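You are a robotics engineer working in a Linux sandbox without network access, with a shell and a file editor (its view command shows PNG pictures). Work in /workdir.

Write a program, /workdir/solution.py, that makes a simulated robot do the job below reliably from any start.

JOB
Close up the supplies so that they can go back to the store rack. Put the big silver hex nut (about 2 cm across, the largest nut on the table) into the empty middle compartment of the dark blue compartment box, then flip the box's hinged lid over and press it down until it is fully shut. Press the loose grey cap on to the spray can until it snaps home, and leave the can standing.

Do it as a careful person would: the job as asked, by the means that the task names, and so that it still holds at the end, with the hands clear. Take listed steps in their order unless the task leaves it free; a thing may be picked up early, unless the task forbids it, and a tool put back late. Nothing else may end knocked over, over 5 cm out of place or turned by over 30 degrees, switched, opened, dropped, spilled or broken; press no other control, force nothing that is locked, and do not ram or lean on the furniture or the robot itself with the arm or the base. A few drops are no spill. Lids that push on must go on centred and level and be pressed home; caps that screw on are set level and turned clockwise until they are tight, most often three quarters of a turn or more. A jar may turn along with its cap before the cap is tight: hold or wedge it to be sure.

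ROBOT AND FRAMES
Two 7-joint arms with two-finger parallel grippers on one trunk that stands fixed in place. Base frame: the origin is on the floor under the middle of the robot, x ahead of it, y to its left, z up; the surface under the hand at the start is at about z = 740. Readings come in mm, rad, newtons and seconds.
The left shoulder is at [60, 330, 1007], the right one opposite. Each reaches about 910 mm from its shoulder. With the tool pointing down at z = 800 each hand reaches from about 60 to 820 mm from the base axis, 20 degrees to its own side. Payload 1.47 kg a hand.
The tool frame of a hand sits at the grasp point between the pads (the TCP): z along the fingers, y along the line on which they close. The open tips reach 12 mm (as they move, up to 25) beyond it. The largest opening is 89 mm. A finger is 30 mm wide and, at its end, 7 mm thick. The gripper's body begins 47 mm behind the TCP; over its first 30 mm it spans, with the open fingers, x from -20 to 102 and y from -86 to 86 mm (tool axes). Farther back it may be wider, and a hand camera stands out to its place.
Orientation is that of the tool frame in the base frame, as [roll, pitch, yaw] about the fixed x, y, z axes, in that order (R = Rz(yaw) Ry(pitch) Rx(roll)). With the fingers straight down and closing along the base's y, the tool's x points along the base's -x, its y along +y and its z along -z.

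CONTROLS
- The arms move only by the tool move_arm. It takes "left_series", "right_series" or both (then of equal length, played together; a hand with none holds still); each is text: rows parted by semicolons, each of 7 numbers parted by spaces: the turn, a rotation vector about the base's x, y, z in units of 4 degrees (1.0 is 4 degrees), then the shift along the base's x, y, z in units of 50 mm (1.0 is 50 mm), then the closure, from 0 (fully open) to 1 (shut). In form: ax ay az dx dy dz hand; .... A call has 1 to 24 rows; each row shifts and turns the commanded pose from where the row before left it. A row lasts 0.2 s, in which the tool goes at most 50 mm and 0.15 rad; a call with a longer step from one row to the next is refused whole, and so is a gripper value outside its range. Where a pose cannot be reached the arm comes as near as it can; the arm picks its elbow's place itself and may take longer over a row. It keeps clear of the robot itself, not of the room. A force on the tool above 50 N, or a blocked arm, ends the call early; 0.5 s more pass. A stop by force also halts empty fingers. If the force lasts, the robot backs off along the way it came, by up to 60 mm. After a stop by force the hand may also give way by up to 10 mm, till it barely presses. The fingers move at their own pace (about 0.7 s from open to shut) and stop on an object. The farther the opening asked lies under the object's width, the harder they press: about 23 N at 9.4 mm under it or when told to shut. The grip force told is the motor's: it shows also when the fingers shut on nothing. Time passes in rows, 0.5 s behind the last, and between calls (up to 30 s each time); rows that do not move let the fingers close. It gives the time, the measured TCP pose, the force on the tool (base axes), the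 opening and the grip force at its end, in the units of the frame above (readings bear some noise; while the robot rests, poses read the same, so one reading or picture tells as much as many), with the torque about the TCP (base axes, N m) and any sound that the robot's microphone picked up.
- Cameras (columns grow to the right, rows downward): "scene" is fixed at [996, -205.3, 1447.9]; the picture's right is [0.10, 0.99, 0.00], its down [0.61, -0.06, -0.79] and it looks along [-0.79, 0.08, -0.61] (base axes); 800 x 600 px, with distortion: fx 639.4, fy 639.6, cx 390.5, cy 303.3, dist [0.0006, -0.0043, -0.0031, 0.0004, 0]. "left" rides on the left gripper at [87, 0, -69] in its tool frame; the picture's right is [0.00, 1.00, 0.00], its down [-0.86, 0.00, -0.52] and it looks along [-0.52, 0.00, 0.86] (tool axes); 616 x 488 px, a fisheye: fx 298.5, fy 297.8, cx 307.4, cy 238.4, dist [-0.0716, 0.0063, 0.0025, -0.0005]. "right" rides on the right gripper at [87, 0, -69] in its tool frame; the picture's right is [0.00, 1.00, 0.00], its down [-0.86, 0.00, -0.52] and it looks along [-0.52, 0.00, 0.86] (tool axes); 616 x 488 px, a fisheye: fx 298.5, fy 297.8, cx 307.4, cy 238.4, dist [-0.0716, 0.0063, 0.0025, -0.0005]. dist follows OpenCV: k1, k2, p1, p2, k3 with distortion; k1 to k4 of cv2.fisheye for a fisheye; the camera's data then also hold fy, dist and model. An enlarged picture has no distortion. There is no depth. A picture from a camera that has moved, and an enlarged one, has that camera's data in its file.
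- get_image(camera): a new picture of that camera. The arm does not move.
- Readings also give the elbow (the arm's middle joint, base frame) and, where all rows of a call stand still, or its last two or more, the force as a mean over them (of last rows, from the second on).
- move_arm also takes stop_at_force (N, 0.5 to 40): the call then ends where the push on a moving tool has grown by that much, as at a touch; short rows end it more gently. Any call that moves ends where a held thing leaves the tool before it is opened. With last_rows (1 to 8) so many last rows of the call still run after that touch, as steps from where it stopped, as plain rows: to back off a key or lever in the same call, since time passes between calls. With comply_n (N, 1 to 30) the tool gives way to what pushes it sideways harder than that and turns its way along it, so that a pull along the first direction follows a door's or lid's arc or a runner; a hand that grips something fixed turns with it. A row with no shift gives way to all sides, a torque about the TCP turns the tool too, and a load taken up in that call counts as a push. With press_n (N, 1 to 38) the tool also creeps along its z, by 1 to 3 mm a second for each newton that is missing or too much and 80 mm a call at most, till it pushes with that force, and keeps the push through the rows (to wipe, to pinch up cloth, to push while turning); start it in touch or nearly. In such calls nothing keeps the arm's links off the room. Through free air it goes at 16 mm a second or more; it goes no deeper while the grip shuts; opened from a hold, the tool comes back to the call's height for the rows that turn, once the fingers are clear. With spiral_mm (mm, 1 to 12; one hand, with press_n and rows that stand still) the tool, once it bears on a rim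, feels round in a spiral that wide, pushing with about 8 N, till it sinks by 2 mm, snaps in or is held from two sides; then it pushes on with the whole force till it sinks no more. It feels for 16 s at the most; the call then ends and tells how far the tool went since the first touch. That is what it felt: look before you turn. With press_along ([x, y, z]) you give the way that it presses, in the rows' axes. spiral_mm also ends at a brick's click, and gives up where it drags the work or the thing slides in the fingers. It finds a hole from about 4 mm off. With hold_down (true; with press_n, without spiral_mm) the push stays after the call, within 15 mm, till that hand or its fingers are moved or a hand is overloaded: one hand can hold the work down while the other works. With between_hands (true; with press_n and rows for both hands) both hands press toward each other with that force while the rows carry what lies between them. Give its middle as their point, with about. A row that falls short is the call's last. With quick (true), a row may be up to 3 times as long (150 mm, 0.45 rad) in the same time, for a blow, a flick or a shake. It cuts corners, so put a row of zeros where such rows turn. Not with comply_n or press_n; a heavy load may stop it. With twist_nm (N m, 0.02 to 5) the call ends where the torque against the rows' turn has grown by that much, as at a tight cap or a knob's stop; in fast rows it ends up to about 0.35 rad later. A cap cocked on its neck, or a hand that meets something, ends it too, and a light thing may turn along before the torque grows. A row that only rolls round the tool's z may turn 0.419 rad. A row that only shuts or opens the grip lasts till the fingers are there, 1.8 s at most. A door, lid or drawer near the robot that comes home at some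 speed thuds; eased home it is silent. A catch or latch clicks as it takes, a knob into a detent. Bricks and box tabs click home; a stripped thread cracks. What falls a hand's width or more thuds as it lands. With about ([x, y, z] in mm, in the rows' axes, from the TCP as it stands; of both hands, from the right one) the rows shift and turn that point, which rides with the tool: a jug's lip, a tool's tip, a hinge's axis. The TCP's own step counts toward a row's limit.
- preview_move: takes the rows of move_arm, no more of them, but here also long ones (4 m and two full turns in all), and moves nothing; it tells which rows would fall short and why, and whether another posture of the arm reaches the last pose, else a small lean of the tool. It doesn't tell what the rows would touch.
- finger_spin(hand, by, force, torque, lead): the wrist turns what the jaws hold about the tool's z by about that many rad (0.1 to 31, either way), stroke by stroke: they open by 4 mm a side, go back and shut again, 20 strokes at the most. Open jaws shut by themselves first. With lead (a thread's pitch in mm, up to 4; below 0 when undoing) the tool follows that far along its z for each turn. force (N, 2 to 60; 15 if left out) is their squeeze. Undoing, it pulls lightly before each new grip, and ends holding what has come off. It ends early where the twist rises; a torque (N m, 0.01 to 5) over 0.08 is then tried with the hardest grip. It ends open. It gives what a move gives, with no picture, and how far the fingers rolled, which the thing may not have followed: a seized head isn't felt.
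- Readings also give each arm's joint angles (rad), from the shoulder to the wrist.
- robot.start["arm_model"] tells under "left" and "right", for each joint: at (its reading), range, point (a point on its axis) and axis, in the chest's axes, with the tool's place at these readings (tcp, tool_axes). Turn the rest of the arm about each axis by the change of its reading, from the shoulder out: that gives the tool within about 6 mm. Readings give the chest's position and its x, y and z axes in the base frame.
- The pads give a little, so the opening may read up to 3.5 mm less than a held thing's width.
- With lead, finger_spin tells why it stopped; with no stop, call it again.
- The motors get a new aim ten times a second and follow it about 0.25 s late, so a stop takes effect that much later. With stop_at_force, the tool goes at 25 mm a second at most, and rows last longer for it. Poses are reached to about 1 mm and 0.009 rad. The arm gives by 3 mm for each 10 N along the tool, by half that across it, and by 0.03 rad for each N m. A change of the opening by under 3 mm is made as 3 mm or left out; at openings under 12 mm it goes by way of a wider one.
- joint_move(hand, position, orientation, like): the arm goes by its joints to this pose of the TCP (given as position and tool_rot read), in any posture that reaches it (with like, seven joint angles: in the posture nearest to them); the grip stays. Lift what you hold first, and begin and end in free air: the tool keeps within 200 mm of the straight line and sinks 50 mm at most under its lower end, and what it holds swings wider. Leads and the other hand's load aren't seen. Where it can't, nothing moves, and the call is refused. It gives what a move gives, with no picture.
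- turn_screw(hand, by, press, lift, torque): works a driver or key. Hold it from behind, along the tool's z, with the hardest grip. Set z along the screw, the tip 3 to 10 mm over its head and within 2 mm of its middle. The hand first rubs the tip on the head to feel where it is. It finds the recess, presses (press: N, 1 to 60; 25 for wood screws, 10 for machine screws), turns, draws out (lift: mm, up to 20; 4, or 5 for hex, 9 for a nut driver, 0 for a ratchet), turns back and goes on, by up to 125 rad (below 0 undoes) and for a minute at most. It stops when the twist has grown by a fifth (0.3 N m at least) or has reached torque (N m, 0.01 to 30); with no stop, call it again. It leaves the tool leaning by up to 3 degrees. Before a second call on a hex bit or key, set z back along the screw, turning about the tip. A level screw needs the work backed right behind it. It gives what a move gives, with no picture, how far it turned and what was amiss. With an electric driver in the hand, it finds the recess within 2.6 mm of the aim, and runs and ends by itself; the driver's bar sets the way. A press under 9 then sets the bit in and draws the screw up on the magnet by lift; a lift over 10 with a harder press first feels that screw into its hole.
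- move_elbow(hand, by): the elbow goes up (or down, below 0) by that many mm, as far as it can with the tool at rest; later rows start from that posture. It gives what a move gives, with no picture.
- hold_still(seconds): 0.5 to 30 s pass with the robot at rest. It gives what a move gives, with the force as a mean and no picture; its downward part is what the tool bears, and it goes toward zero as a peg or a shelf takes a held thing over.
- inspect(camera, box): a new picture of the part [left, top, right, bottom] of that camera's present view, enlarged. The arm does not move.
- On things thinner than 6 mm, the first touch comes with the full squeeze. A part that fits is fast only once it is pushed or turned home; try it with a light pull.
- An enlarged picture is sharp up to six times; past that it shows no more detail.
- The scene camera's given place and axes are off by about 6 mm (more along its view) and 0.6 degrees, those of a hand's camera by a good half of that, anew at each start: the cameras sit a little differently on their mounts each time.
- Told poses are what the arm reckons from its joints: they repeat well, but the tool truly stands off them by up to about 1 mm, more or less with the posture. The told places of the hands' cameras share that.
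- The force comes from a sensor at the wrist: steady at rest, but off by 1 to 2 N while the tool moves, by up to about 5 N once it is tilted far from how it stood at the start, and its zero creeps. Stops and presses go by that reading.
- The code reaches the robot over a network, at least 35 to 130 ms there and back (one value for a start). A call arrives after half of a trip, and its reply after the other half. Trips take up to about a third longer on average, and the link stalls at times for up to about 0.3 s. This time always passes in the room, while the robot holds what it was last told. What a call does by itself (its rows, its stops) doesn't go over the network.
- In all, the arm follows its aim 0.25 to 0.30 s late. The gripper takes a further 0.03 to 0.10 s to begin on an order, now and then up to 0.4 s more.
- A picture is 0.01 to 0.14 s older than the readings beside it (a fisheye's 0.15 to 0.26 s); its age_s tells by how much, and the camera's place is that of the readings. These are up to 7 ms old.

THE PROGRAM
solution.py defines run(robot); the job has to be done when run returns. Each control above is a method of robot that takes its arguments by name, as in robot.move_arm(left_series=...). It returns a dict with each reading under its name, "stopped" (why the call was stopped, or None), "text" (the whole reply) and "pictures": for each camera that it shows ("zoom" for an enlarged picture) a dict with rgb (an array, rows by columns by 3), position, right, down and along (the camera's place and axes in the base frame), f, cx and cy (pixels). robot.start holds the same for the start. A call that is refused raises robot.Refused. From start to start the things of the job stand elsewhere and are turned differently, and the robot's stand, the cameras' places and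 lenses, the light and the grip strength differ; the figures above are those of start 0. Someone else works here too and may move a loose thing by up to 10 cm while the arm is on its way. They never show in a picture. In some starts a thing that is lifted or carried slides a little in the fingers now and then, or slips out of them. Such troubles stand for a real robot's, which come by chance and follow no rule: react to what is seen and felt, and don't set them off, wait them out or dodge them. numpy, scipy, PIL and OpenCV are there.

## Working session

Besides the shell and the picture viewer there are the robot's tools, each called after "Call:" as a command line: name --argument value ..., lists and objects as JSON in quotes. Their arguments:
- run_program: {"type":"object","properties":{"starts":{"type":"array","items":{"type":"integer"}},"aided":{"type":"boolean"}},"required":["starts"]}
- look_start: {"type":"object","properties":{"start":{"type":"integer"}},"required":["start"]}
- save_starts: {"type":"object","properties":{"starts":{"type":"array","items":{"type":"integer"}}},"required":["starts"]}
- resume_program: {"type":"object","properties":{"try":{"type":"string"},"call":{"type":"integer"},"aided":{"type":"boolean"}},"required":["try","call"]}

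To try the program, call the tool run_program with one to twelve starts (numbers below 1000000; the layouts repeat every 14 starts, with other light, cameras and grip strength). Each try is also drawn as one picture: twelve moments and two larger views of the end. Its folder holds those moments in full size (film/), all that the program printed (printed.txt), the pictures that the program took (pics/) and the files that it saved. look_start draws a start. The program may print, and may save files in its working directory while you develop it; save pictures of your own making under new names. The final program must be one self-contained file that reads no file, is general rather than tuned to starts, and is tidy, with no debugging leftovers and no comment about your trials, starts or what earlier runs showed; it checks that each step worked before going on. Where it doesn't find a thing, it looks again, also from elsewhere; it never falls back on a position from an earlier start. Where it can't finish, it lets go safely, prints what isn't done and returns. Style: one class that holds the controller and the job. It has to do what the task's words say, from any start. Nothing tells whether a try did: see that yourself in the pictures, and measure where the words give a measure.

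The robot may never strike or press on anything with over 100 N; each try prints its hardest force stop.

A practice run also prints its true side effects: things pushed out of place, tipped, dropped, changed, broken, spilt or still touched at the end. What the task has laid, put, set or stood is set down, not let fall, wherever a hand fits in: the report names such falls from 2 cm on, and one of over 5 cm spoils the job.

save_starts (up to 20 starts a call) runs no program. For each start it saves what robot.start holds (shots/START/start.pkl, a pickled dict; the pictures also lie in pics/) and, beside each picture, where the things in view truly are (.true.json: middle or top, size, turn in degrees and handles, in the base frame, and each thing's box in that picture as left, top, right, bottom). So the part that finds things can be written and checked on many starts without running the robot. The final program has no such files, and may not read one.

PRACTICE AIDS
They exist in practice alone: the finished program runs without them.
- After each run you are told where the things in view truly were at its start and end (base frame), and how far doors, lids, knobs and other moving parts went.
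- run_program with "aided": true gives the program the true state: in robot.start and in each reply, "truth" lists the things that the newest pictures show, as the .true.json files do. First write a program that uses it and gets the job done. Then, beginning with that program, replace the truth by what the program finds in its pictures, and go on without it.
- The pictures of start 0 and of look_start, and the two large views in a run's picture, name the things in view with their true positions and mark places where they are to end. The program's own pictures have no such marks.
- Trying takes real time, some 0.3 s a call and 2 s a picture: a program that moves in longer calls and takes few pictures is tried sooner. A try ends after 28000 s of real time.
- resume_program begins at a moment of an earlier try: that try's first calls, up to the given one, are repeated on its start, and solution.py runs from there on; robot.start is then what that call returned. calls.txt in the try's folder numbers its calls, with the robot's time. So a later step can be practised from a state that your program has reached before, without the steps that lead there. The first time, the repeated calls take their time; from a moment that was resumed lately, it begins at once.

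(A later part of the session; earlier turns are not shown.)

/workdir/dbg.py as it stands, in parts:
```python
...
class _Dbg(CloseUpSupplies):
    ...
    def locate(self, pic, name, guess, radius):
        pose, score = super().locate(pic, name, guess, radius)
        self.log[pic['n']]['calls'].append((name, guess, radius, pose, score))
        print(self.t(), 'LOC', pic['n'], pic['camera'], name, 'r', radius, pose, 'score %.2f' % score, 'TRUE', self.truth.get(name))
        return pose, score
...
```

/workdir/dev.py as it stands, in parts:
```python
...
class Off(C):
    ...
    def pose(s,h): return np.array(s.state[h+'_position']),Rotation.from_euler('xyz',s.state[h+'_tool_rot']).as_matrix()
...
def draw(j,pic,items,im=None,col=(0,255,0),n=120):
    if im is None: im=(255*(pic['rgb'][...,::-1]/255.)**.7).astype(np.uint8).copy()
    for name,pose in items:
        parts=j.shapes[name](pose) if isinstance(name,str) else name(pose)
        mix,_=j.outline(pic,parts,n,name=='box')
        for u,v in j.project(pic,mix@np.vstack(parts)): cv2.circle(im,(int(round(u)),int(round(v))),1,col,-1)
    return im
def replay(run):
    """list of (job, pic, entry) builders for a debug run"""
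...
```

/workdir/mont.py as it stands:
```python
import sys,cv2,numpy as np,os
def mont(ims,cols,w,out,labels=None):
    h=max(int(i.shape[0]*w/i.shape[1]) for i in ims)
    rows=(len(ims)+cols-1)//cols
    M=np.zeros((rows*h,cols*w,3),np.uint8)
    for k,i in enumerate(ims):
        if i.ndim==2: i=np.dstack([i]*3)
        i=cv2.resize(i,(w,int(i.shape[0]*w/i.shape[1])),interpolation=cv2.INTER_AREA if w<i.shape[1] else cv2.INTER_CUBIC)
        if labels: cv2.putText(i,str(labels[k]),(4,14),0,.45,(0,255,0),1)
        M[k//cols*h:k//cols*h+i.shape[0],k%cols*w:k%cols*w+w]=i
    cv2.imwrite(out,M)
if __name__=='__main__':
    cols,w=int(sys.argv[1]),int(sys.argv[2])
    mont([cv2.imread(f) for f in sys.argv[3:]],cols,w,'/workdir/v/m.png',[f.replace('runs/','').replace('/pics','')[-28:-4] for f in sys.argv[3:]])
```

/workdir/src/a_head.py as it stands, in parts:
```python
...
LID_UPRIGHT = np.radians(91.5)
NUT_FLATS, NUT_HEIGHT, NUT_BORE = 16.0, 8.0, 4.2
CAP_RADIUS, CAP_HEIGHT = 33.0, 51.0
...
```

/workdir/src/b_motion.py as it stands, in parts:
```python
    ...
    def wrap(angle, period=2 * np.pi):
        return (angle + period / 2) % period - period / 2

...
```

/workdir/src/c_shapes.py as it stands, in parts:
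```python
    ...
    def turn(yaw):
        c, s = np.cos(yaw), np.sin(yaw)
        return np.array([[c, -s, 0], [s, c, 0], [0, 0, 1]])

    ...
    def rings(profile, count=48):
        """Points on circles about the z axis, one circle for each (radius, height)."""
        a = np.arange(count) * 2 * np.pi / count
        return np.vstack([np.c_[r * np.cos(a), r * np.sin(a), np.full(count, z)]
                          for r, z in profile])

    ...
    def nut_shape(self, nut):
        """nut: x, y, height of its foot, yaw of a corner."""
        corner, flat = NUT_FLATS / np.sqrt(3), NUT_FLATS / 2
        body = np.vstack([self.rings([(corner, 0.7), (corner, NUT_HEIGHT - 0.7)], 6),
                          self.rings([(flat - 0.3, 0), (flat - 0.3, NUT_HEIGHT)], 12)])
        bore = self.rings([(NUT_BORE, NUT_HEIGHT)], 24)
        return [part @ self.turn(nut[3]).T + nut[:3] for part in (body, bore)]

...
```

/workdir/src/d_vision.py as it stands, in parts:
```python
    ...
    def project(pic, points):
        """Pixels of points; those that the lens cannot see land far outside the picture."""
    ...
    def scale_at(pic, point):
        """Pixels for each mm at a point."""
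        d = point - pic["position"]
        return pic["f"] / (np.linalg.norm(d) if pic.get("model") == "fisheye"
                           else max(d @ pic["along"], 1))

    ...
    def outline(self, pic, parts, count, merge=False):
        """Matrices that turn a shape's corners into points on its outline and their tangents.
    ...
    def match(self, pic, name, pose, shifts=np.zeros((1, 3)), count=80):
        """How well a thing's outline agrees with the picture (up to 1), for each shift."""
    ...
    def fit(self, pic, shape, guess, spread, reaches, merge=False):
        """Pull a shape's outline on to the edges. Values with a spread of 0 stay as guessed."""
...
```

Call:
run_program --starts '[4,0,2,3,5,7]' --aided true

```text
start 4: the program ran to its end; ended at 133 s after 134 calls; force stops 0; side effects: none; picture: runs/010_start4/film.png
truly, at the start (base frame, mm): nut middle [486.0, -93.0, 744.0], turned 117.0 degrees; parts organiser top [392.0, -127.0, 743.0], turned 93.0 degrees; organiser lid middle [442.0, -124.0, 818.0], turned to 91.8 degrees (shut 0.0, open 92.0); spray can middle [291.0, 325.0, 829.0], turned 44.0 degrees; lid middle [430.0, 280.0, 766.0], turned -90.0 degrees; terminal block middle [358.0, -86.0, 750.0], turned 103.0 degrees; terminal block middle [389.0, -84.0, 750.0], turned 72.0 degrees; terminal block middle [376.0, -173.0, 750.0], turned 91.0 degrees; parts organiser middle [392.0, -127.0, 753.0], turned 93.0 degrees; terminal block middle [375.0, -73.0, 750.0], turned 86.0 degrees; terminal block middle [401.0, -163.0, 748.0], turned 92.0 degrees; terminal block middle [393.0, -184.0, 750.0], turned 103.0 degrees; terminal block middle [360.0, -190.0, 750.0], turned 118.0 degrees; terminal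 block middle [405.0, -66.0, 750.0], turned 81.0 degrees; terminal block middle [423.0, -77.0, 750.0], turned 84.0 degrees; terminal block middle [421.0, -186.0, 748.0], turned 64.0 degrees
truly, at the end (base frame, mm): nut middle [389.0, -123.0, 748.0], turned 32.0 degrees; parts organiser top [394.0, -125.0, 743.0], turned 93.0 degrees; organiser lid middle [394.0, -125.0, 768.0], turned to -0.0 degrees (shut 0.0, open 92.0); spray can middle [291.0, 325.0, 829.0], turned 44.0 degrees; lid middle [291.0, 325.0, 913.0], turned -50.0 degrees; rotary tool switch middle [555.0, 552.0, 786.0], slid to 0.0 (shut 0.0, open 8.0); sanding drum middle [562.0, 453.0, 761.0], turned to 0.0 degrees (shut 0.0, open 360.0); terminal block middle [362.0, -188.0, 750.0], turned 118.0 degrees; rotary tool middle [555.0, 548.0, 761.0], turned -86.0 degrees; marker pen middle [550.0, 345.0, 749.0], turned -20.0 degrees; plastic offcut middle [538.0, -329.0, 746.0], turned 151.0 degrees; terminal block middle [396.0, -182.0, 750.0], turned 103.0 degrees; terminal block middle [378.0, -171.0, 750.0], turned 91.0 degrees; sensor mount plate middle [575.0, -410.0, 746.0], turned -96.0 degrees
truly, parts that move: organiser lid turns from 0 (shut) to 92 (open) degrees: 91.8 at the start, -0 to 91.8 on the way, -0 at the end; rotary tool switch slides from 0 (shut) to 8 (open) mm: 0 at the start, 0 to 0 on the way, 0 at the end; glue gun switch slides from 0 (shut) to 8 (open) mm: 0 at the start, 0 to 0 on the way, 0 at the end; glue gun trigger slides from 0 (shut) to 8 (open) mm: -0 at the start, -0 to -0 on the way, -0 at the end; sanding drum turns from 0 (shut) to 360 (open) degrees: 0 at the start, 0 to 0 on the way, 0 at the end; tape hook slides from 0 (shut) to 58 (open) mm: -0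 at the start, -0 to -0 on the way, -0 at the end

start 0: the program ran to its end; ended at 143 s after 187 calls; force stops 0; side effects: none; picture: runs/010_start0/film.png
truly, at the start (base frame, mm): nut middle [437.0, 23.0, 744.0], turned 77.0 degrees; parts organiser top [305.0, -382.0, 743.0], turned -131.0 degrees; organiser lid middle [267.0, -349.0, 818.0], turned to 91.8 degrees (shut 0.0, open 92.0); spray can middle [272.0, -27.0, 829.0], turned 90.0 degrees; wire offcut middle [487.0, -519.0, 741.0], turned -8.0 degrees; sensor mount plate middle [525.0, -460.0, 746.0], turned -96.0 degrees; plastic offcut middle [488.0, -379.0, 746.0], turned 151.0 degrees; terminal block middle [372.0, -360.0, 750.0], turned -107.0 degrees; terminal block middle [300.0, -435.0, 750.0], turned -121.0 degrees; wire offcut middle [512.0, -550.0, 741.0], turned -32.0 degrees; terminal block middle [349.0, -360.0, 750.0], turned -133.0 degrees; terminal block middle [279.0, -432.0, 750.0], turned -138.0 degrees; parts organiser middle [305.0, -382.0, 753.0], turned -131.0 degrees; terminal block middle [344.0, -341.0, 750.0], turned -121.0 degrees; terminal block middle [277.0, -414.0, 750.0], turned -152.0 degrees; terminal block middle [323.0, -350.0, 748.0], turned -132.0 degrees
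truly, at the end (base frame, mm): nut middle [437.0, 23.0, 744.0], turned 77.0 degrees; parts organiser top [305.0, -382.0, 743.0], turned -131.0 degrees; organiser lid middle [306.0, -382.0, 768.0], turned to -0.0 degrees (shut 0.0, open 92.0); spray can middle [272.0, -27.0, 829.0], turned 90.0 degrees; parts organiser middle [305.0, -382.0, 753.0], turned -131.0 degrees; rotary tool switch middle [505.0, 502.0, 786.0], slid to 0.0 (shut 0.0, open 8.0); sanding drum middle [512.0, 403.0, 761.0], turned to 0.0 degrees (shut 0.0, open 360.0); rotary tool middle [505.0, 498.0, 761.0], turned -86.0 degrees; wire offcut middle [482.0, 410.0, 741.0], turned -36.0 degrees; plastic offcut middle [488.0, -379.0, 746.0], turned 151.0 degrees; wire offcut middle [487.0, -519.0, 741.0], turned -8.0 degrees; sensor mount plate middle [525.0, -460.0, 746.0], turned -96.0 degrees; marker pen middle [500.0, 295.0, 749.0], turned -20.0 degrees; wire offcut middle [512.0, -550.0, 741.0], turned -32.0 degrees; plastic offcut middle [545.0, 336.0, 746.0], turned 84.0 degrees; wire offcut middle [484.0, -633.0, 741.0], turned 78.0 degrees
truly, parts that move: organiser lid turns from 0 (shut) to 92 (open) degrees: 91.8 at the start, -0 to 91.8 on the way, -0 at the end; rotary tool switch slides from 0 (shut) to 8 (open) mm: 0 at the start, 0 to 0 on the way, 0 at the end; sanding drum turns from 0 (shut) to 360 (open) degrees: 0 at the start, 0 to 0 on the way, 0 at the end

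start 2: the program crashed; ended at 24 s after 36 calls; force stops 0; side effects: none; picture: runs/010_start2/film.png
truly, at the start (base frame, mm): nut middle [494.0, -217.0, 744.0], turned -3.0 degrees; parts organiser top [335.0, -331.0, 743.0], turned 131.0 degrees; organiser lid middle [373.0, -298.0, 818.0], turned to 91.2 degrees (shut 0.0, open 92.0); spray can middle [306.0, 152.0, 829.0], turned -120.0 degrees; terminal block middle [376.0, -377.0, 750.0], turned 146.0 degrees; terminal block middle [395.0, -341.0, 751.0], turned -137.0 degrees; terminal block middle [376.0, -353.0, 750.0], turned 134.0 degrees; terminal block middle [357.0, -370.0, 748.0], turned 124.0 degrees; terminal block middle [349.0, -399.0, 750.0], turned 159.0 degrees; parts organiser middle [335.0, -331.0, 753.0], turned 131.0 degrees; terminal block middle [305.0, -295.0, 750.0], turned 110.0 degrees; terminal block middle [330.0, -275.0, 750.0], turned 131.0 degrees; terminal block middle [283.0, -321.0, 750.0], turned 141.0 degrees; terminal block middle [306.0, -277.0, 750.0], turned 109.0 degrees; terminal block middle [282.0, -296.0, 750.0], turned 128.0 degrees; plastic offcut middle [538.0, -329.0, 746.0], turned 151.0 degrees
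truly, at the end (base frame, mm): nut middle [423.0, -270.0, 744.0], turned 0.0 degrees; parts organiser top [335.0, -331.0, 743.0], turned 131.0 degrees; organiser lid middle [373.0, -298.0, 818.0], turned to 91.2 degrees (shut 0.0, open 92.0); spray can middle [306.0, 152.0, 829.0], turned -120.0 degrees; glue gun switch middle [602.0, -185.0, 773.0], slid to 0.0 (shut 0.0, open 8.0); glue gun trigger middle [618.0, -168.0, 755.0], slid to -0.0 (shut 0.0, open 8.0); cordless glue gun middle [614.0, -169.0, 754.0], turned -129.0 degrees; hook-and-loop roll middle [624.0, -90.0, 747.0], turned -90.0 degrees; plastic offcut middle [538.0, -329.0, 746.0], turned 151.0 degrees; terminal block middle [305.0, -295.0, 750.0], turned 110.0 degrees; terminal block middle [376.0, -353.0, 750.0], turned 134.0 degrees; parts organiser middle [335.0, -331.0, 753.0], turned 131.0 degrees; terminal block middle [282.0, -296.0, 750.0], turned 128.0 degrees; terminal block middle [376.0, -377.0, 750.0], turned 146.0 degrees; terminal block middle [357.0, -370.0, 748.0], turned 124.0 degrees; mandrel card middle [684.0, -108.0, 742.0], turned -89.0 degrees
truly, parts that move: organiser lid turns from 0 (shut) to 92 (open) degrees: 91.2 at the start, 91.2 to 91.2 on the way, 91.2 at the end; glue gun switch slides from 0 (shut) to 8 (open) mm: 0 at the start, 0 to 0 on the way, 0 at the end; glue gun trigger slides from 0 (shut) to 8 (open) mm: -0 at the start, -0 to -0 on the way, -0 at the end
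                                                                                                                                                                                                                                                                                                                                                                                                                                                                                                                                                                                                                                                                                                                                                                                                                                                                                               
Traceback (most recent call last):
  File "solution.py", line 1014, in run
    try: _main(j) if '_main' in globals() else j.run()
                                               ~~~~~^^
  File "solution.py", line 961, in run
    step()
    ~~~~^^
  File "solution.py", line 800, in stow_nut
    self.survey(hand, "nut")
    ~~~~~~~~~~~^^^^^^^^^^^^^
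  File "solution.py", line 708, in survey
    if self.examine(hand, name, self.known[name], radius) is not None:
       ~~~~~~~~~~~~^^^^^^^^^^^^^^^^^^^^^^^^^^^^^^^^^^^^^^
  File "solution.py", line 568, in examine
    pose, score = self.locate(pic, name, guess, radius)
                  ~~~~~~~~~~~^^^^^^^^^^^^^^^^^^^^^^^^^^
  File "solution.py", line 983, in locate
    pose, score = super().locate(pic, name, guess, radius)
                  ~~~~~~~~~~~~~~^^^^^^^^^^^^^^^^^^^^^^^^^^
  File "solution.py", line 553, in locate
    scores = np.array([self.match(soft, name, pose, shifts) for pose in poses])
                       ~~~~~~~~~~^^^^^^^^^^^^^^^^^^^^^^^^^^
  File "solution.py", line 433, in match
    free = self.sample(pic["free"], pixels)
  File "solution.py", line 299, in sample
    values = cv2.remap(image, grid, None, cv2.INTER_LINEAR)
cv2.error: OpenCV(4.12.0) /io/opencv/modules/imgproc/src/imgwarp.cpp:1713: error: (-215:Assertion failed) dst.cols < SHRT_MAX && dst.rows < SHRT_MAX && src.cols < SHRT_MAX && src.rows < SHRT_MAX in function 'remap'

start 3: the program ran to its end; ended at 142 s after 163 calls; force stops 0; side effects: none; picture: runs/010_start3/film.png
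truly, at the start (base frame, mm): nut middle [484.0, 161.0, 744.0], turned 17.0 degrees; parts organiser top [438.0, -467.0, 743.0], turned -130.0 degrees; organiser lid middle [399.0, -435.0, 818.0], turned to 91.8 degrees (shut 0.0, open 92.0); spray can middle [501.0, -30.0, 829.0], turned -65.0 degrees; terminal block middle [455.0, -435.0, 748.0], turned -131.0 degrees; parts organiser middle [438.0, -467.0, 753.0], turned -130.0 degrees; terminal block middle [476.0, -425.0, 750.0], turned -120.0 degrees; terminal block middle [457.0, -405.0, 748.0], turned -159.0 degrees; terminal block middle [481.0, -444.0, 750.0], turned -132.0 degrees; terminal block middle [411.0, -500.0, 750.0], turned -151.0 degrees; terminal block middle [387.0, -502.0, 750.0], turned -143.0 degrees; terminal block middle [413.0, -518.0, 750.0], turned -137.0 degrees; terminal block middle [434.0, -521.0, 750.0], turned -120.0 degrees; terminal block middle [504.0, -443.0, 750.0], turned -105.0 degrees; plastic offcut middle [538.0, -379.0, 746.0], turned 151.0 degrees; sensor mount plate middle [575.0, -460.0, 746.0], turned -96.0 degrees
truly, at the end (base frame, mm): nut middle [484.0, 161.0, 744.0], turned 17.0 degrees; parts organiser top [439.0, -467.0, 743.0], turned -130.0 degrees; organiser lid middle [439.0, -468.0, 768.0], turned to -0.0 degrees (shut 0.0, open 92.0); spray can middle [501.0, -30.0, 829.0], turned -65.0 degrees; parts organiser middle [439.0, -467.0, 753.0], turned -130.0 degrees; terminal block middle [505.0, -444.0, 750.0], turned -105.0 degrees; rotary tool middle [555.0, 498.0, 761.0], turned -86.0 degrees; sanding drum middle [562.0, 403.0, 761.0], turned to 0.0 degrees (shut 0.0, open 360.0); plastic offcut middle [538.0, -379.0, 746.0], turned 151.0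 degrees; sensor mount plate middle [575.0, -460.0, 746.0], turned -96.0 degrees
truly, parts that move: organiser lid turns from 0 (shut) to 92 (open) degrees: 91.8 at the start, -0 to 91.8 on the way, -0 at the end; rotary tool switch slides from 0 (shut) to 8 (open) mm: 0 at the start, 0 to 0 on the way, 0 at the end; sanding drum turns from 0 (shut) to 360 (open) degrees: 0 at the start, 0 to 0 on the way, 0 at the end; tape lock slides from 0 (shut) to 6 (open) mm: 0 at the start, 0 to 0 on the way, 0 at the end; glue gun switch slides from 0 (shut) to 8 (open) mm: 0 at the start, 0 to 0 on the way, 0 at the end; glue gun trigger slides from 0 (shut) to 8 (open) mm: -0 at the start, -0 to -0 on the way, -0 at the end

start 5: the program ran to its end; ended at 122 s after 160 calls; force stops 0; side effects: none; picture: runs/010_start5/film.png
truly, at the start (base frame, mm): nut middle [370.0, -179.0, 744.0], turned 124.0 degrees; parts organiser top [430.0, -91.0, 743.0], turned -164.0 degrees; organiser lid middle [416.0, -43.0, 818.0], turned to 91.8 degrees (shut 0.0, open 92.0); spray can middle [555.0, 115.0, 829.0], turned 126.0 degrees; lid middle [480.0, 230.0, 766.0], turned -90.0 degrees; terminal block middle [381.0, -119.0, 750.0], turned -171.0 degrees; terminal block middle [397.0, -133.0, 750.0], turned -154.0 degrees; terminal block middle [389.0, -103.0, 750.0], turned 174.0 degrees; terminal block middle [368.0, -91.0, 750.0], turned -177.0 degrees; terminal block middle [375.0, -71.0, 750.0], turned -173.0 degrees; parts organiser middle [430.0, -91.0, 753.0], turned -164.0 degrees; marker pen middle [600.0, 295.0, 749.0], turned -20.0 degrees; terminal block middle [478.0, -97.0, 750.0], turned -167.0 degrees; terminal block middle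 [463.0, -74.0, 748.0], turned -165.0 degrees; terminal block middle [485.0, -78.0, 750.0], turned -155.0 degrees; terminal block middle [498.0, -109.0, 750.0], turned -140.0 degrees
truly, at the end (base frame, mm): nut middle [370.0, -179.0, 744.0], turned 124.0 degrees; parts organiser top [431.0, -91.0, 743.0], turned -164.0 degrees; organiser lid middle [431.0, -91.0, 768.0], turned to -0.0 degrees (shut 0.0, open 92.0); spray can middle [554.0, 115.0, 829.0], turned 126.0 degrees; rotary tool switch middle [605.0, 502.0, 786.0], slid to 0.0 (shut 0.0, open 8.0)
truly, parts that move: organiser lid turns from 0 (shut) to 92 (open) degrees: 91.8 at the start, -0 to 91.8 on the way, -0 at the end; glue gun trigger slides from 0 (shut) to 8 (open) mm: -0 at the start, -0 to -0 on the way, -0 at the end; glue gun switch slides from 0 (shut) to 8 (open) mm: 0 at the start, 0 to 0 on the way, 0 at the end; rotary tool switch slides from 0 (shut) to 8 (open) mm: 0 at the start, 0 to 0 on the way, 0 at the end; sanding drum turns from 0 (shut) to 360 (open) degrees: 0 at the start, 0 to 0 on the way, 0 at the end; tape lock slides from 0 (shut) to 6 (open) mm: 0 at the start, 0 to 0 on the way, 0 at the end; tape hook slides from 0 (shut) to 58 (open) mm: -0 at the start, -0 to -0 on the way, -0 at the end

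start 7: the program ran to its end; ended at 126 s after 163 calls; force stops 0; side effects: none; picture: runs/010_start7/film.png
truly, at the start (base frame, mm): nut middle [256.0, -60.0, 744.0], turned -57.0 degrees; parts organiser top [346.0, -70.0, 743.0], turned 124.0 degrees; organiser lid middle [388.0, -42.0, 818.0], turned to 91.8 degrees (shut 0.0, open 92.0); spray can middle [396.0, 80.0, 829.0], turned 173.0 degrees; terminal block middle [401.0, -106.0, 748.0], turned 94.0 degrees; terminal block middle [376.0, -118.0, 750.0], turned 133.0 degrees; terminal block middle [350.0, -140.0, 750.0], turned 148.0 degrees; terminal block middle [356.0, -118.0, 750.0], turned 121.0 degrees; terminal block middle [372.0, -96.0, 748.0], turned 123.0 degrees; parts organiser middle [346.0, -70.0, 753.0], turned 124.0 degrees; glue gun trigger middle [568.0, -218.0, 755.0], slid to -0.0 (shut 0.0, open 8.0); cordless glue gun middle [564.0, -219.0, 754.0], turned -129.0 degrees; hook-and-loop roll middle [574.0, -140.0, 747.0], turned -90.0 degrees; terminal block middle [322.0, -35.0, 750.0], turned 103.0 degrees; terminal block middle [348.0, -11.0, 750.0], turned 115.0 degrees; terminal block middle [296.0, -51.0, 750.0], turned 134.0 degrees
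truly, at the end (base frame, mm): nut middle [256.0, -60.0, 744.0], turned -57.0 degrees; parts organiser top [347.0, -69.0, 743.0], turned 124.0 degrees; organiser lid middle [346.0, -70.0, 768.0], turned to -0.0 degrees (shut 0.0, open 92.0); spray can middle [395.0, 80.0, 829.0], turned 173.0 degrees; rotary tool switch middle [505.0, 502.0, 786.0], slid to 0.0 (shut 0.0, open 8.0); sanding drum middle [512.0, 403.0, 761.0], turned to 0.0 degrees (shut 0.0, open 360.0); rotary tool middle [505.0, 498.0, 761.0], turned -86.0 degrees; plastic offcut middle [488.0, -379.0, 746.0], turned 151.0 degrees; wire offcut middle [487.0, -519.0, 741.0], turned -8.0 degrees; lid middle [395.0, 80.0, 913.0], turned -90.0 degrees; sensor mount plate middle [525.0, -460.0, 746.0], turned -96.0 degrees; marker pen middle [500.0, 295.0, 749.0], turned -20.0 degrees; wire offcut middle [512.0, -550.0, 741.0], turned -32.0 degrees; plastic offcut middle [545.0, 336.0, 746.0], turned 84.0 degrees; wire offcut middle [484.0, -633.0, 741.0], turned 78.0 degrees
truly, parts that move: organiser lid turns from 0 (shut) to 92 (open) degrees: 91.8 at the start, -0 to 91.8 on the way, -0 at the end; glue gun trigger slides from 0 (shut) to 8 (open) mm: -0 at the start, -0 to -0 on the way, -0 at the end; glue gun switch slides from 0 (shut) to 8 (open) mm: 0 at the start, 0 to 0 on the way, 0 at the end; rotary tool switch slides from 0 (shut) to 8 (open) mm: 0 at the start, 0 to 0 on the way, 0 at the end; sanding drum turns from 0 (shut) to 360 (open) degrees: 0 at the start, 0 to 0 on the way, 0 at the end; tape lock slides from 0 (shut) to 6 (open) mm: 0 at the start, 0 to 0 on the way, 0 at the end; tape hook slides from 0 (shut) to 58 (open) mm: -0 at the start, -0 to -0 on the way, -0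 at the end
```

```bash
cd /workdir; for s in 0 3 5 7; do echo "== $s"; grep -v -e MOUNT -e ' MOVE ' -e 'scene c' runs/010_start$s/printed.txt | cut -c1-150 | grep -e nut -e NOT -e PREV -e inhand -e seat -e top -e HEARD| uniq | awk 'NR<8 || /NOT|inhand|seat|top|HEARD/'; done; echo == 4;  grep -e inhand -e seat -e '^top' -e HEARD runs/010_start4/printed.txt; echo == 2; grep nut runs/010_start2/printed.txt | cut -c1-150 | head -5
```

```text
== 0
  5.3 LOC 13 scene nut r 20 [442.29  25.01 740.     0.3 ] score 0.53 TRUE (437.0, 23.0, 744.0, 1.34, 0)
 18.4 LOC 14 right nut r 20 [438.74  21.37 740.     0.75] score 0.52 TRUE (437.0, 23.0, 744.0, 1.34, 0)
 22.1 LOC 22 right nut r 12 [437.83  21.1  740.     0.54] score 0.31 TRUE (437.0, 23.0, 744.0, 1.34, 0)
 26.4 LOC 23 right nut r 20 [439.7   21.73 740.     0.75] score 0.50 TRUE (437.0, 23.0, 744.0, 1.34, 0)
 33.1 LOC 32 right nut r 12 [438.63  20.61 740.    -0.02] score 0.30 TRUE (437.0, 23.0, 744.0, 1.34, 0)
 36.6 LOC 33 right nut r 20 [440.06  21.61 740.     0.28] score 0.51 TRUE (437.0, 23.0, 744.0, 1.34, 0)
 40.6 LOC 42 right nut r 12 [439.43  21.79 740.     0.51] score 0.37 TRUE (437.0, 23.0, 744.0, 1.34, 0)
NOT DONE stow_nut too many tries
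HEARD thud
inhand [ 0.09  0.11 17.15  0.  ] [337.4   -1.29 988.25  -0.    -0.  ] [0.79] (337.0, -2.0, 989.0, -2.09, 0)
inhand [-0.75 -0.18 16.92 -0.  ] [272.48 -25.94 954.88  -0.    -0.  ] [0.8] (272.0, -26.0, 956.0, -2.16, 0)
seat 0.7762107932804838
HEARD snap
top 1.841360134997899
== 3
  6.5 LOC 14 scene nut r 20 [493.96 154.5  740.     0.34] score 0.51 TRUE (484.0, 161.0, 744.0, 0.3, 0)
 18.0 LOC 15 right nut r 20 [484.22 159.17 740.     0.27] score 0.75 TRUE (484.0, 161.0, 744.0, 0.3, 0)
 20.6 LOC 19 right nut r 12 [484.34 160.37 740.     0.3 ] score 0.32 TRUE (484.0, 161.0, 744.0, 0.3, 0)
 23.4 LOC 20 right nut r 20 [483.89 159.09 740.     0.48] score 0.66 TRUE (484.0, 161.0, 744.0, 0.3, 0)
 26.6 LOC 24 right nut r 12 [483.42 160.05 740.     0.13] score 0.31 TRUE (484.0, 161.0, 744.0, 0.3, 0)
 29.4 LOC 25 right nut r 20 [484.05 159.64 740.     0.75] score 0.63 TRUE (484.0, 161.0, 744.0, 0.3, 0)
 31.8 LOC 29 right nut r 12 [483.68 159.53 740.    -0.03] score 0.41 TRUE (484.0, 161.0, 744.0, 0.3, 0)
NOT DONE stow_nut too many tries
inhand [-0.97  0.18 16.66 -0.  ] [559.94  -0.29 987.34   0.01  -0.  ] [0.66] (561.0, 1.0, 989.0, -2.09, 0)
inhand [-0.85 -0.3  16.71 -0.01] [499.71 -31.91 954.78   0.    -0.  ] [0.64] (500.0, -31.0, 956.0, -2.09, 0)
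seat 0.2800353787926042
top 1.4413601349979217
HEARD snap
top 0.34136013499789897
== 5
  3.8 LOC 12 right nut r 20 [546.62 320.21 740.     0.12] score 0.28 TRUE (370.0, -179.0, 744.0, 2.16, 0)
  3.8 LOC 13 scene nut r 20 [ 374.66 -182.76  740.      0.52] score 0.54 TRUE (370.0, -179.0, 744.0, 2.16, 0)
 12.4 LOC 14 right nut r 20 [ 370.24 -179.14  740.     -0.04] score 0.51 TRUE (370.0, -179.0, 744.0, 2.16, 0)
 14.8 LOC 18 right nut r 12 [ 369.62 -178.47  740.      0.26] score 0.29 TRUE (370.0, -179.0, 744.0, 2.16, 0)
 17.4 LOC 19 right nut r 20 [ 369.89 -179.94  740.     -0.03] score 0.53 TRUE (370.0, -179.0, 744.0, 2.16, 0)
 22.1 LOC 27 right nut r 12 [ 371.81 -177.1   740.      0.83] score 0.40 TRUE (370.0, -179.0, 744.0, 2.16, 0)
 24.8 LOC 28 right nut r 20 [ 368.03 -179.77  740.     -0.  ] score 0.57 TRUE (370.0, -179.0, 744.0, 2.16, 0)
NOT DONE stow_nut too many tries
HEARD thud
inhand [-0.02 -0.4  15.66 -0.01] [599.01 162.42 988.44   0.    -0.01] [0.75] (598.0, 162.0, 989.0, -1.57, 0)
inhand [ 0.15 -0.53 16.02 -0.01] [553.64 114.89 954.38   0.     0.  ] [0.74] (553.0, 115.0, 955.0, -1.57, 0)
seat 0.9800181735180331
top 1.841360134997899
HEARD snap
top 0.6413601349978535
== 7
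  6.5 LOC 14 scene nut r 20 [264.44 -67.16 740.     0.76] score 0.44 TRUE (256.0, -60.0, 744.0, -0.99, 0)
  6.5 LOC 15 scene nut r 20 [669.77 363.08 740.     0.12] score 0.38 TRUE (256.0, -60.0, 744.0, -0.99, 0)
  6.5 LOC 16 left nut r 20 [563.22 276.16 740.     0.8 ] score 0.32 TRUE (256.0, -60.0, 744.0, -0.99, 0)
  6.5 LOC 17 left nut r 20 [444.63 318.84 740.     0.77] score 0.30 TRUE (256.0, -60.0, 744.0, -0.99, 0)
  6.5 LOC 18 right nut r 20 [ 114.65 -329.21  740.      0.48] score 0.28 TRUE (256.0, -60.0, 744.0, -0.99, 0)
  6.5 LOC 19 scene nut r 20 [480.35 426.08 740.     0.17] score 0.25 TRUE (256.0, -60.0, 744.0, -0.99, 0)
  6.5 LOC 20 left nut r 20 [255.64 -59.99 740.     0.32] score 0.60 TRUE (256.0, -60.0, 744.0, -0.99, 0)
NOT DONE stow_nut no way for the hand to get there
HEARD thud
inhand [-0.11 -0.71 15.96 -0.01] [441.95 130.56 988.05   0.01  -0.01] [0.67] (441.0, 130.0, 989.0, -1.57, 0)
inhand [-0.26 -0.28 16.19 -0.  ] [395.39  79.62 954.21   0.    -0.  ] [0.69] (395.0, 80.0, 955.0, -1.57, 0)
seat 0.8048818466673993
top 2.0413601349978308
HEARD snap
top 0.6413601349978535
== 4
HEARD thud
inhand [-0.45 -1.1  15.13 -0.01] [239.65 370.02 989.06   0.     0.01] [0.82] (240.0, 369.0, 989.0, -0.91, 0)
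inhand [-0.79 -0.61 16.29 -0.01] [289.27 327.79 953.21   0.     0.  ] [0.8] (289.0, 327.0, 953.0, -0.91, 1)
seat 1.509025197466599
top 2.0413601349978308
HEARD snap
top 1.1413601349978535
== 2
  3.9 LOC 12 scene nut r 20 [ 490.75 -216.91  740.      0.28] score 0.52 TRUE (494.0, -217.0, 744.0, -0.05, 0)
 14.6 LOC 13 right nut r 20 [ 494.94 -216.44  740.     -0.02] score 0.51 TRUE (494.0, -217.0, 744.0, -0.05, 0)
 20.7 LOC 25 right nut r 12 [ 499.22 -208.09  740.      0.28] score 0.06 TRUE (423.0, -270.0, 744.0, 0.0, 0)
 23.5 LOC 26 right nut r 20 [ 501.4  -197.38  740.      0.59] score 0.02 TRUE (423.0, -270.0, 744.0, 0.0, 0)
  File "solution.py", line 800, in stow_nut
```

```bash
cd /workdir; cat > t.py <<'EOF'
from dev import *
ims=[];lab=[]
for r,ns in (('010_start0',(13,14,22)),('010_start3',(14,15,19)),('010_start5',(14,18)),('010_start7',(20,)),('009',(13,17,21))):
    log,get=replay(r)
    for n in ns:
        j,pic,e=get(n); pose=e['calls'][0][3]
        c=j.project(pic,pose[:3]+[0,0,4]); s=j.scale_at(pic,pose[:3])*17
        M=np.array([[200/s,0,200-c[0]*200/s],[0,200/s,200-c[1]*200/s]])
        im=cv2.warpAffine(pic['rgb'][...,::-1].copy(),M,(400,400),flags=cv2.INTER_CUBIC)
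        parts=j.nut_shape(pose); mix,_=j.outline(pic,parts,60)
        for p in j.project(pic,mix@np.vstack(parts)): cv2.circle(im,tuple((M@np.r_[p,1]).round().astype(int)),1,(0,255,0),-1)
        ims.append(im); lab.append(f'{r} {n} {s/17:.1f}px/mm')
mont(ims,4,400,'v/m.png',lab)
EOF
python3 t.py
```

```text
(no output)
```

View /workdir/v/m.png

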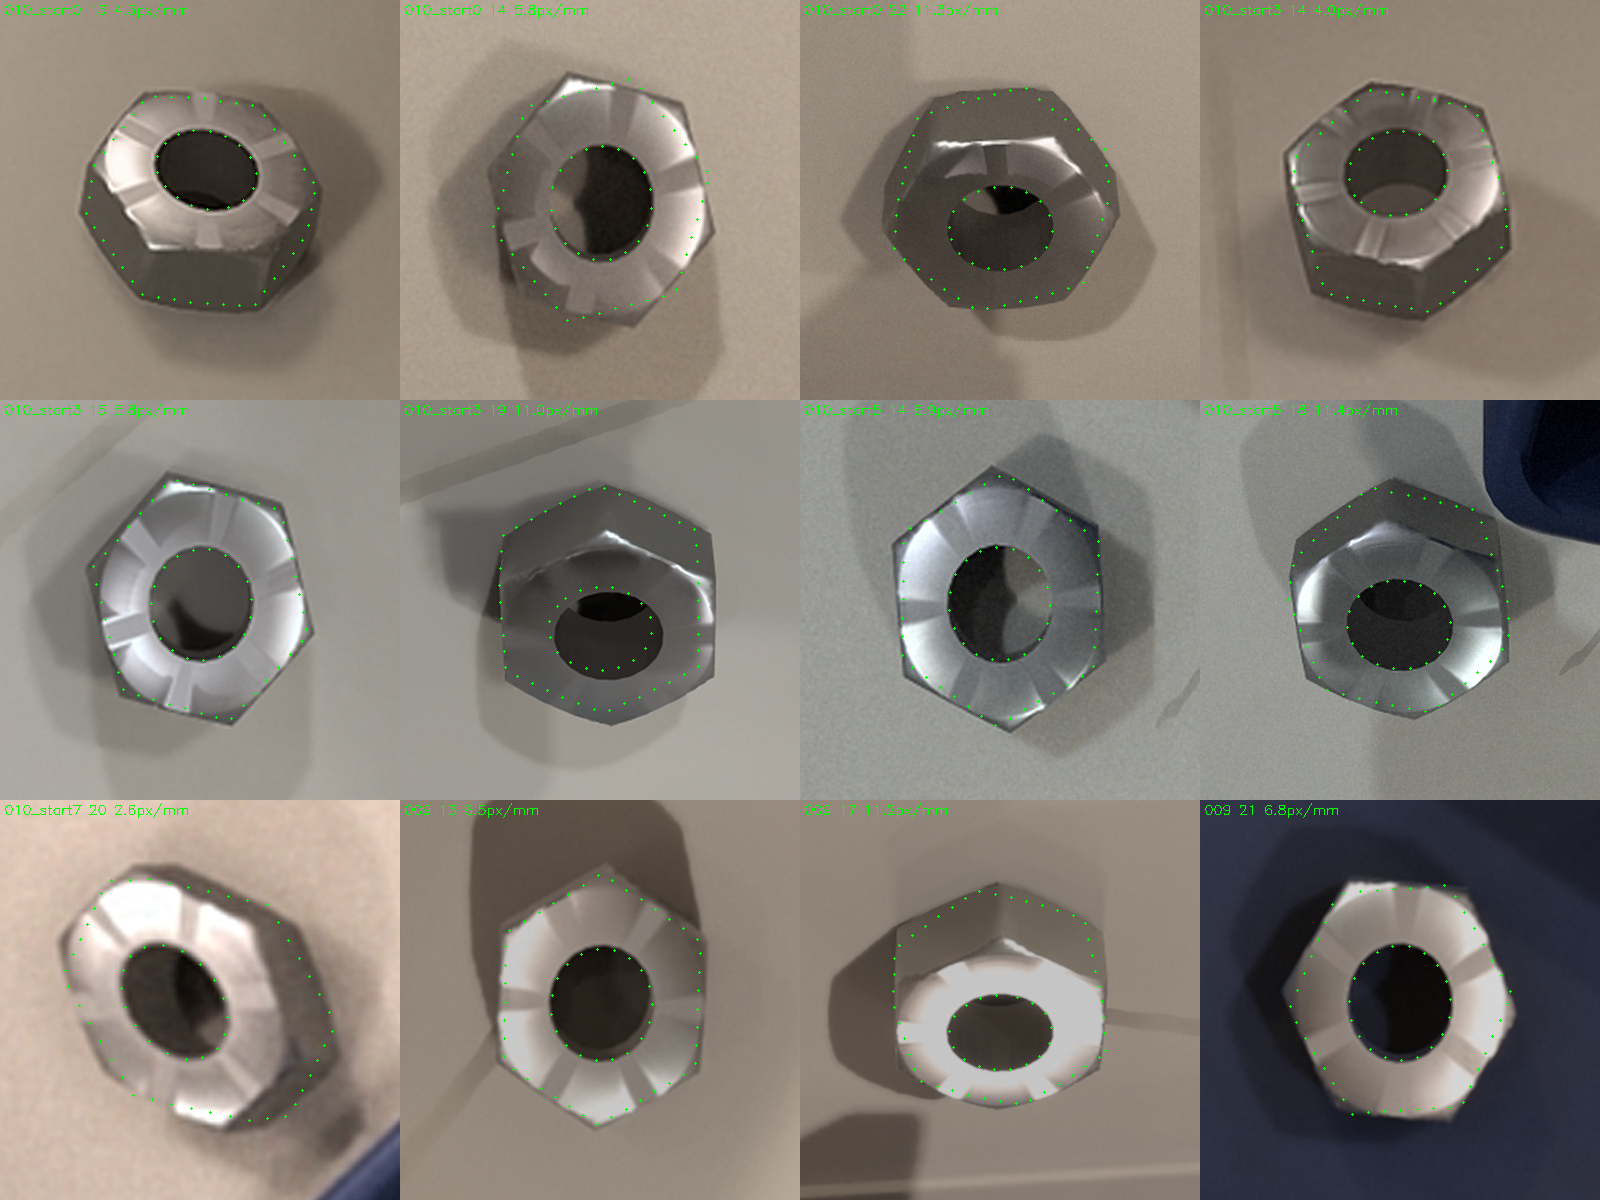

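```bash
cd /workdir; sed -i 's/NUT_FLATS, NUT_HEIGHT, NUT_BORE = 16.0, 8.0, 4.2/NUT_FLATS, NUT_HEIGHT, NUT_BORE = 17.0, 8.0, 4.2/' src/a_head.py; cat > t.py <<'EOF'
from dev import *
np.set_printoptions(precision=2,suppress=True,linewidth=200)
for r,ns in (('010_start0',(13,14,22)),('010_start3',(14,15,19)),('010_start5',(14,18)),('010_start7',(14,20,15,16)),('009',(13,17,21))):
    log,get=replay(r)
    for n in ns:
        j,pic,e=get(n); name,guess,rad,_,_=e['calls'][0]
        pose,sc=j.locate(pic,name,guess,rad)
        def shape(v):
            f=17+v[4]; h=8+v[5]; ch=.7+v[6]
            body=np.vstack([j.rings([(f/3**.5,ch),(f/3**.5,h-ch)],6),j.rings([(f/2-.3,0),(f/2-.3,h)],12)])
            return [p@j.turn(v[3]).T+v[:3] for p in (body,j.rings([(4.2+v[7],h)],24))]
        w=j.fit(pic,shape,np.r_[pose,0,0,0,0],[3,3,0,.2,.5,.3,.3,.3],(.7,.4,.3))
        j.shapes['x']=shape
        t=e['truth'].get('nut')
        print(r,n,pose,'%.2f'%sc,'yawerr %.2f'%j.wrap(pose[3]-t[3],np.pi/3),w[4:],'%.2f'%j.match(pic,'x',w,count=200)[0])
EOF
python3 t.py
```

```text
010_start0 13 [442.33  25.07 740.     0.28] 0.83 yawerr -0.01 [0.15 0.37 0.15 0.07] 0.87
010_start0 14 [438.71  21.35 740.     0.29] 0.83 yawerr 0.00 [-0.21  2.78  0.53  0.05] 0.83
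010_start0 22 [437.86  21.08 740.     0.3 ] 0.76 yawerr 0.00 [0.02 0.41 0.25 0.09] 0.87
010_start3 14 [494.18 154.65 740.     0.24] 0.74 yawerr -0.06 [0.52 0.42 0.32 0.18] 0.92
010_start3 15 [484.3  159.14 740.     0.29] 0.91 yawerr -0.01 [-0.01 -0.21 -0.17  0.11] 0.91
010_start3 19 [483.55 160.5  740.     0.29] 0.45 yawerr -0.01 [0.42 0.53 0.24 0.21] 0.94
010_start5 14 [ 370.24 -179.19  740.      0.07] 0.83 yawerr 0.00 [ 0.04 -0.75 -0.45  0.13] 0.87
010_start5 18 [ 369.67 -178.35  740.      0.07] 0.72 yawerr 0.00 [-0.    0.33  0.12  0.11] 0.85
010_start7 14 [264.45 -67.18 740.     0.04] 0.78 yawerr -0.02 [0.26 0.4  0.2  0.15] 0.94
010_start7 20 [255.61 -59.9  740.     0.04] 0.81 yawerr -0.02 [ 0.09  0.36  0.17 -0.1 ] 0.82
010_start7 15 [669.34 365.43 740.    -0.09] 0.32 yawerr -0.15 [ 0.14  0.08  0.98 -0.1 ] 0.38
010_start7 16 [561.63 275.22 740.     0.77] 0.31 yawerr -0.33 [ 1.17 -0.18  0.8   0.05] 0.38
009 13 [484.67 -91.87 740.    -0.04] 0.88 yawerr 0.01 [-0.2   2.12 -0.24  0.05] 0.89
009 17 [485.94 -90.87 740.    -0.04] 0.83 yawerr 0.02 [0.06 0.38 0.17 0.08] 0.90
009 21 [ 388.67 -124.84  744.      0.49] 0.95 yawerr 0.00 [ 0.53 -6.69 -0.25  0.16] 0.94
```

```bash
cd /workdir; grep MOUNT runs/010_start*/printed.txt | cut -c6-; grep -B3 -A4 -m1 PREV runs/010_start7/printed.txt | cut -c1-250; grep -c PREV runs/010_start*/printed.txt; grep -h LOC runs/010_start[035]/printed.txt | grep -v nut | awk '{k=$4" "$5; for(i=1;i<=NF;i++) if($i=="score") a[k]=a[k]" "$(i+1)} END{for(k in a) print k":"a[k]}'
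```

```text
010_start0/printed.txt:MOUNT [-0.06 -2.98 -2.16] [ 0.06 -0.1  -0.22] 0.8854166666666666
010_start0/printed.txt:MOUNT [ 1.37 -0.26 -1.85] [ 0.16 -0.01  0.09] 0.6770833333333334
010_start0/printed.txt:MOUNT [ 1.42 -0.17 -1.86] [ 0.18 -0.1   0.06] 0.84375
010_start0/printed.txt:MOUNT [ 1.52 -0.18 -1.65] [ 0.14 -0.01  0.03] 0.875
010_start2/printed.txt:MOUNT [-3.33 -2.66  5.03] [-0.02 -0.01 -0.06] 0.875
010_start2/printed.txt:MOUNT [2.73 0.63 0.19] [ 0.23 -0.12 -0.12] 0.8229166666666666
010_start2/printed.txt:MOUNT [2.61 0.06 0.08] [ 0.2  -0.09 -0.18] 0.8854166666666666
010_start3/printed.txt:MOUNT [ 4.34  0.88 -1.4 ] [-0.16 -0.45  0.02] 0.9375
010_start3/printed.txt:MOUNT [-0.75 -0.69  1.19] [-0.    0.02 -0.24] 0.71875
010_start3/printed.txt:MOUNT [-0.73 -0.57  1.01] [-0.1   0.05 -0.27] 0.8020833333333334
010_start3/printed.txt:MOUNT [-0.89 -1.14  1.62] [-0.14  0.04 -0.26] 0.7708333333333334
010_start3/printed.txt:MOUNT [-0.88 -0.94  1.51] [-0.12 -0.01 -0.25] 0.8125
010_start4/printed.txt:MOUNT [-0.06 -2.6   2.4 ] [ 0.05 -0.03 -0.02] 0.875
010_start4/printed.txt:MOUNT [-1.04 -0.43 -5.05] [-0.62 -0.31 -0.04] 0.8333333333333334
010_start4/printed.txt:MOUNT [-1.39 -0.36 -5.31] [-0.66 -0.19 -0.  ] 0.875
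010_start5/printed.txt:MOUNT [ 1.1  -0.43 -1.57] [-0.13 -0.04  0.1 ] 0.84375
010_start5/printed.txt:MOUNT [ 1.09 -0.61 -1.85] [-0.26 -0.01  0.08] 0.8854166666666666
010_start5/printed.txt:MOUNT [ 5.24  2.08 -5.3 ] [-0.39  0.    0.02] 0.90625
010_start7/printed.txt:MOUNT [ 0.9   1.24 -0.59] [-0.42 -0.04  0.  ] 0.8854166666666666
010_start7/printed.txt:MOUNT [-0.09  1.05  1.47] [-0.36  0.04  0.1 ] 0.7708333333333334
010_start7/printed.txt:MOUNT [-0.02  1.28  1.35] [-0.29  0.03  0.05] 0.8020833333333334
010_start7/printed.txt:MOUNT [-0.06  1.44  1.5 ] [-0.31  0.03  0.1 ] 0.7916666666666666
010_start7/printed.txt:MOUNT [-0.27  0.96  1.  ] [-0.4  -0.    0.11] 0.875
runs/010_start0/printed.txt:0
runs/010_start2/printed.txt:0
runs/010_start3/printed.txt:0
runs/010_start4/printed.txt:0
runs/010_start5/printed.txt:0
runs/010_start7/printed.txt:0
left cap: 0.83 0.94 0.63 0.37 0.68 0.43 0.60 0.67 0.65 0.64 0.66 0.77 0.84
scene box: 0.61 0.51 0.67 0.50 0.60 0.50 0.63 0.50 0.57 0.50 0.60 0.51 0.63 0.50 0.64 0.51 0.58 0.92 0.82 0.81 0.81 0.80 0.81 0.81 0.81 0.80 0.91 0.90 0.99
right can: 0.58 0.53 0.49 0.52 0.53 0.51 0.49 0.54 0.61 0.70
right cap: 0.53 0.52 0.53 0.51 0.56 0.51 0.57 0.58 0.80 0.91 0.95 0.94 0.94 0.90 0.89 0.91 0.89
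scene can: 0.69 0.69 0.61 0.58 0.59 0.60 0.62 0.61 0.62 0.64 0.59 0.61 0.59 0.59 0.59 0.59 0.59 0.60 0.59 0.59 0.55
right box: 0.22 0.23 0.23 0.54 0.34 0.41 0.54 0.82 0.77 0.86 0.77 0.95 0.88 0.92 0.81 0.89 0.87 0.87 0.83 0.83 0.81 0.85 0.86 0.80 0.92 0.94
scene cap: 0.89 0.41 0.39 0.40 0.39 0.40 0.40 0.39 0.40
left can: 0.83 0.84 0.49 0.60 0.44 0.58 0.65 0.73 0.47
```

```bash
cd /workdir; grep -B6 -m1 NOT runs/010_start7/printed.txt | cut -c1-200; grep -n -m12 -E 'LOC.* box' runs/010_start0/printed.txt | cut -c1-160; cat > show.py <<'EOF'
# show.py cols width run:n,n,n ... : pictures with their fits
import sys
from dev import *
ims=[];lab=[]
for a in sys.argv[3:]:
    r,ns=a.split(':'); log,get=replay(r)
    for n in map(int,ns.split(',')):
        j,pic,e=get(n); im=draw(j,pic,[(c[0],c[3]) for c in e['calls']])
        ims.append(im); lab.append(f"{r} {n} {e['camera']} "+' '.join('%s %.2f'%(c[0],c[4]) for c in e['calls']))
mont(ims,int(sys.argv[1]),int(sys.argv[2]),'v/m.png',lab)
EOF
grep -E 'LOC.*(left cap|scene cap|left can)' runs/010_start[035]/printed.txt | awk '{for(i=1;i<=NF;i++) if($i=="score" && $(i+1)<0.5) print}' | cut -c1-150 | awk '!s[$1 $5 $6]++'
```

```text
 57.5 r MOVE [249.17 -59.55 920.     0.99  -0.    -0.3 ] err [0.43 0.05 0.3  0.  ]  F [0.0, 0.0, -0.1] gap 32.0 0.0 
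 58.8 r MOVE [ 219.69 -115.5   940.      0.99    0.      0.  ] err [ 0.31 -0.3   0.1   0.01]  F [-0.2, 0.3, -0.3] gap 32.0 0.1 
 58.8 LOC 57 right nut r 20 [256.85 -59.82 740.    -0.01] score 0.55 TRUE (256.0, -60.0, 744.0, -0.99, 0)
 58.8 LOC 58 right box r 20 [347.77 -69.27   2.16   1.6 ] score 0.78 TRUE (346.0, -70.0, 753.0, 2.16, 0)
 58.8 LOC 59 scene can r 20 [407.2   75.04] score 0.54 TRUE (396.0, 80.0, 829.0, 3.02, 0)
 58.8 LOC 60 scene cap r 20 [392.5  222.47 765.5    0.     0.  ] score 0.49 TRUE None
NOT DONE stow_nut no way for the hand to get there
9:  5.3 LOC 10 scene box r 40 [ 305.6  -381.3     3.91    1.61] score 0.61 TRUE (305.0, -382.0, 753.0, -2.29, 0)
17: 18.4 LOC 15 scene box r 20 [ 309.6 -381.8    4.     1.6] score 0.51 TRUE None
18: 18.4 LOC 19 scene box r 40 [ 306.04 -381.55    3.92    1.61] score 0.67 TRUE None
28: 26.4 LOC 24 scene box r 20 [ 309.55 -381.82    4.      1.6 ] score 0.50 TRUE None
29: 26.4 LOC 25 right box r 20 [ 307.71 -389.74    3.99    1.61] score 0.22 TRUE None
30: 26.4 LOC 29 scene box r 40 [ 306.1  -381.3     3.91    1.61] score 0.60 TRUE None
40: 36.6 LOC 34 scene box r 20 [ 309.56 -381.81    4.      1.6 ] score 0.50 TRUE None
41: 36.6 LOC 35 right box r 20 [ 308.68 -384.38    3.99    1.61] score 0.23 TRUE None
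42: 36.6 LOC 39 scene box r 40 [ 305.9  -381.32    3.91    1.61] score 0.63 TRUE None
51: 43.7 LOC 44 scene box r 20 [ 309.56 -381.82    4.      1.6 ] score 0.50 TRUE None
52: 43.7 LOC 45 right box r 20 [ 314.83 -389.88    4.      1.61] score 0.23 TRUE None
53: 43.7 LOC 49 scene box r 40 [ 305.53 -380.51    3.89    1.6 ] score 0.57 TRUE None
runs/010_start0/printed.txt:120.7 LOC 104 left can r 12 [271.8  -26.37] score 0.49 TRUE (272.0, -27.0, 829.0, 1.57, 0)
runs/010_start3/printed.txt: 93.3 LOC 62 left cap r 12 [429.7  228.68 765.5    0.     0.  ] score 0.37 TRUE (430.0, 230.0, 766.0, -1.57, 0)
runs/010_start3/printed.txt:114.1 LOC 70 left can r 12 [500.61 -30.32] score 0.44 TRUE (501.0, -30.0, 829.0, -1.13, 0)
runs/010_start5/printed.txt: 12.4 LOC 17 scene cap r 20 [478.51 230.5  765.5    0.     0.  ] score 0.41 TRUE None
runs/010_start5/printed.txt: 97.6 LOC 81 left can r 12 [555.7  115.19] score 0.47 TRUE (555.0, 115.0, 829.0, 2.2, 0)
```

```bash
cd /workdir; python3 show.py 3 520 010_start0:15,25,104 010_start3:62 010_start5:17 010_start7:58; grep CHOSE runs/010_start7/printed.txt | head -7
```

```text
CHOSE [256.85 -57.95 766.19   1.08   0.     0.  ] clear 1.4
CHOSE [257.87 -60.17 766.19   0.23   0.     0.  ] clear 1.2
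CHOSE [256.54 -60.46 766.19   0.99   0.     0.  ] clear 1.4
CHOSE [250.   -60.9  773.03   1.03  -0.    -0.3 ] clear 1.5
CHOSE [249.76 -59.8  773.03   1.01  -0.    -0.3 ] clear 1.0
CHOSE [249.29 -60.54 773.03   1.03  -0.    -0.3 ] clear 1.8
CHOSE [249.17 -59.55 773.03   0.99  -0.    -0.3 ] clear 1.6
```

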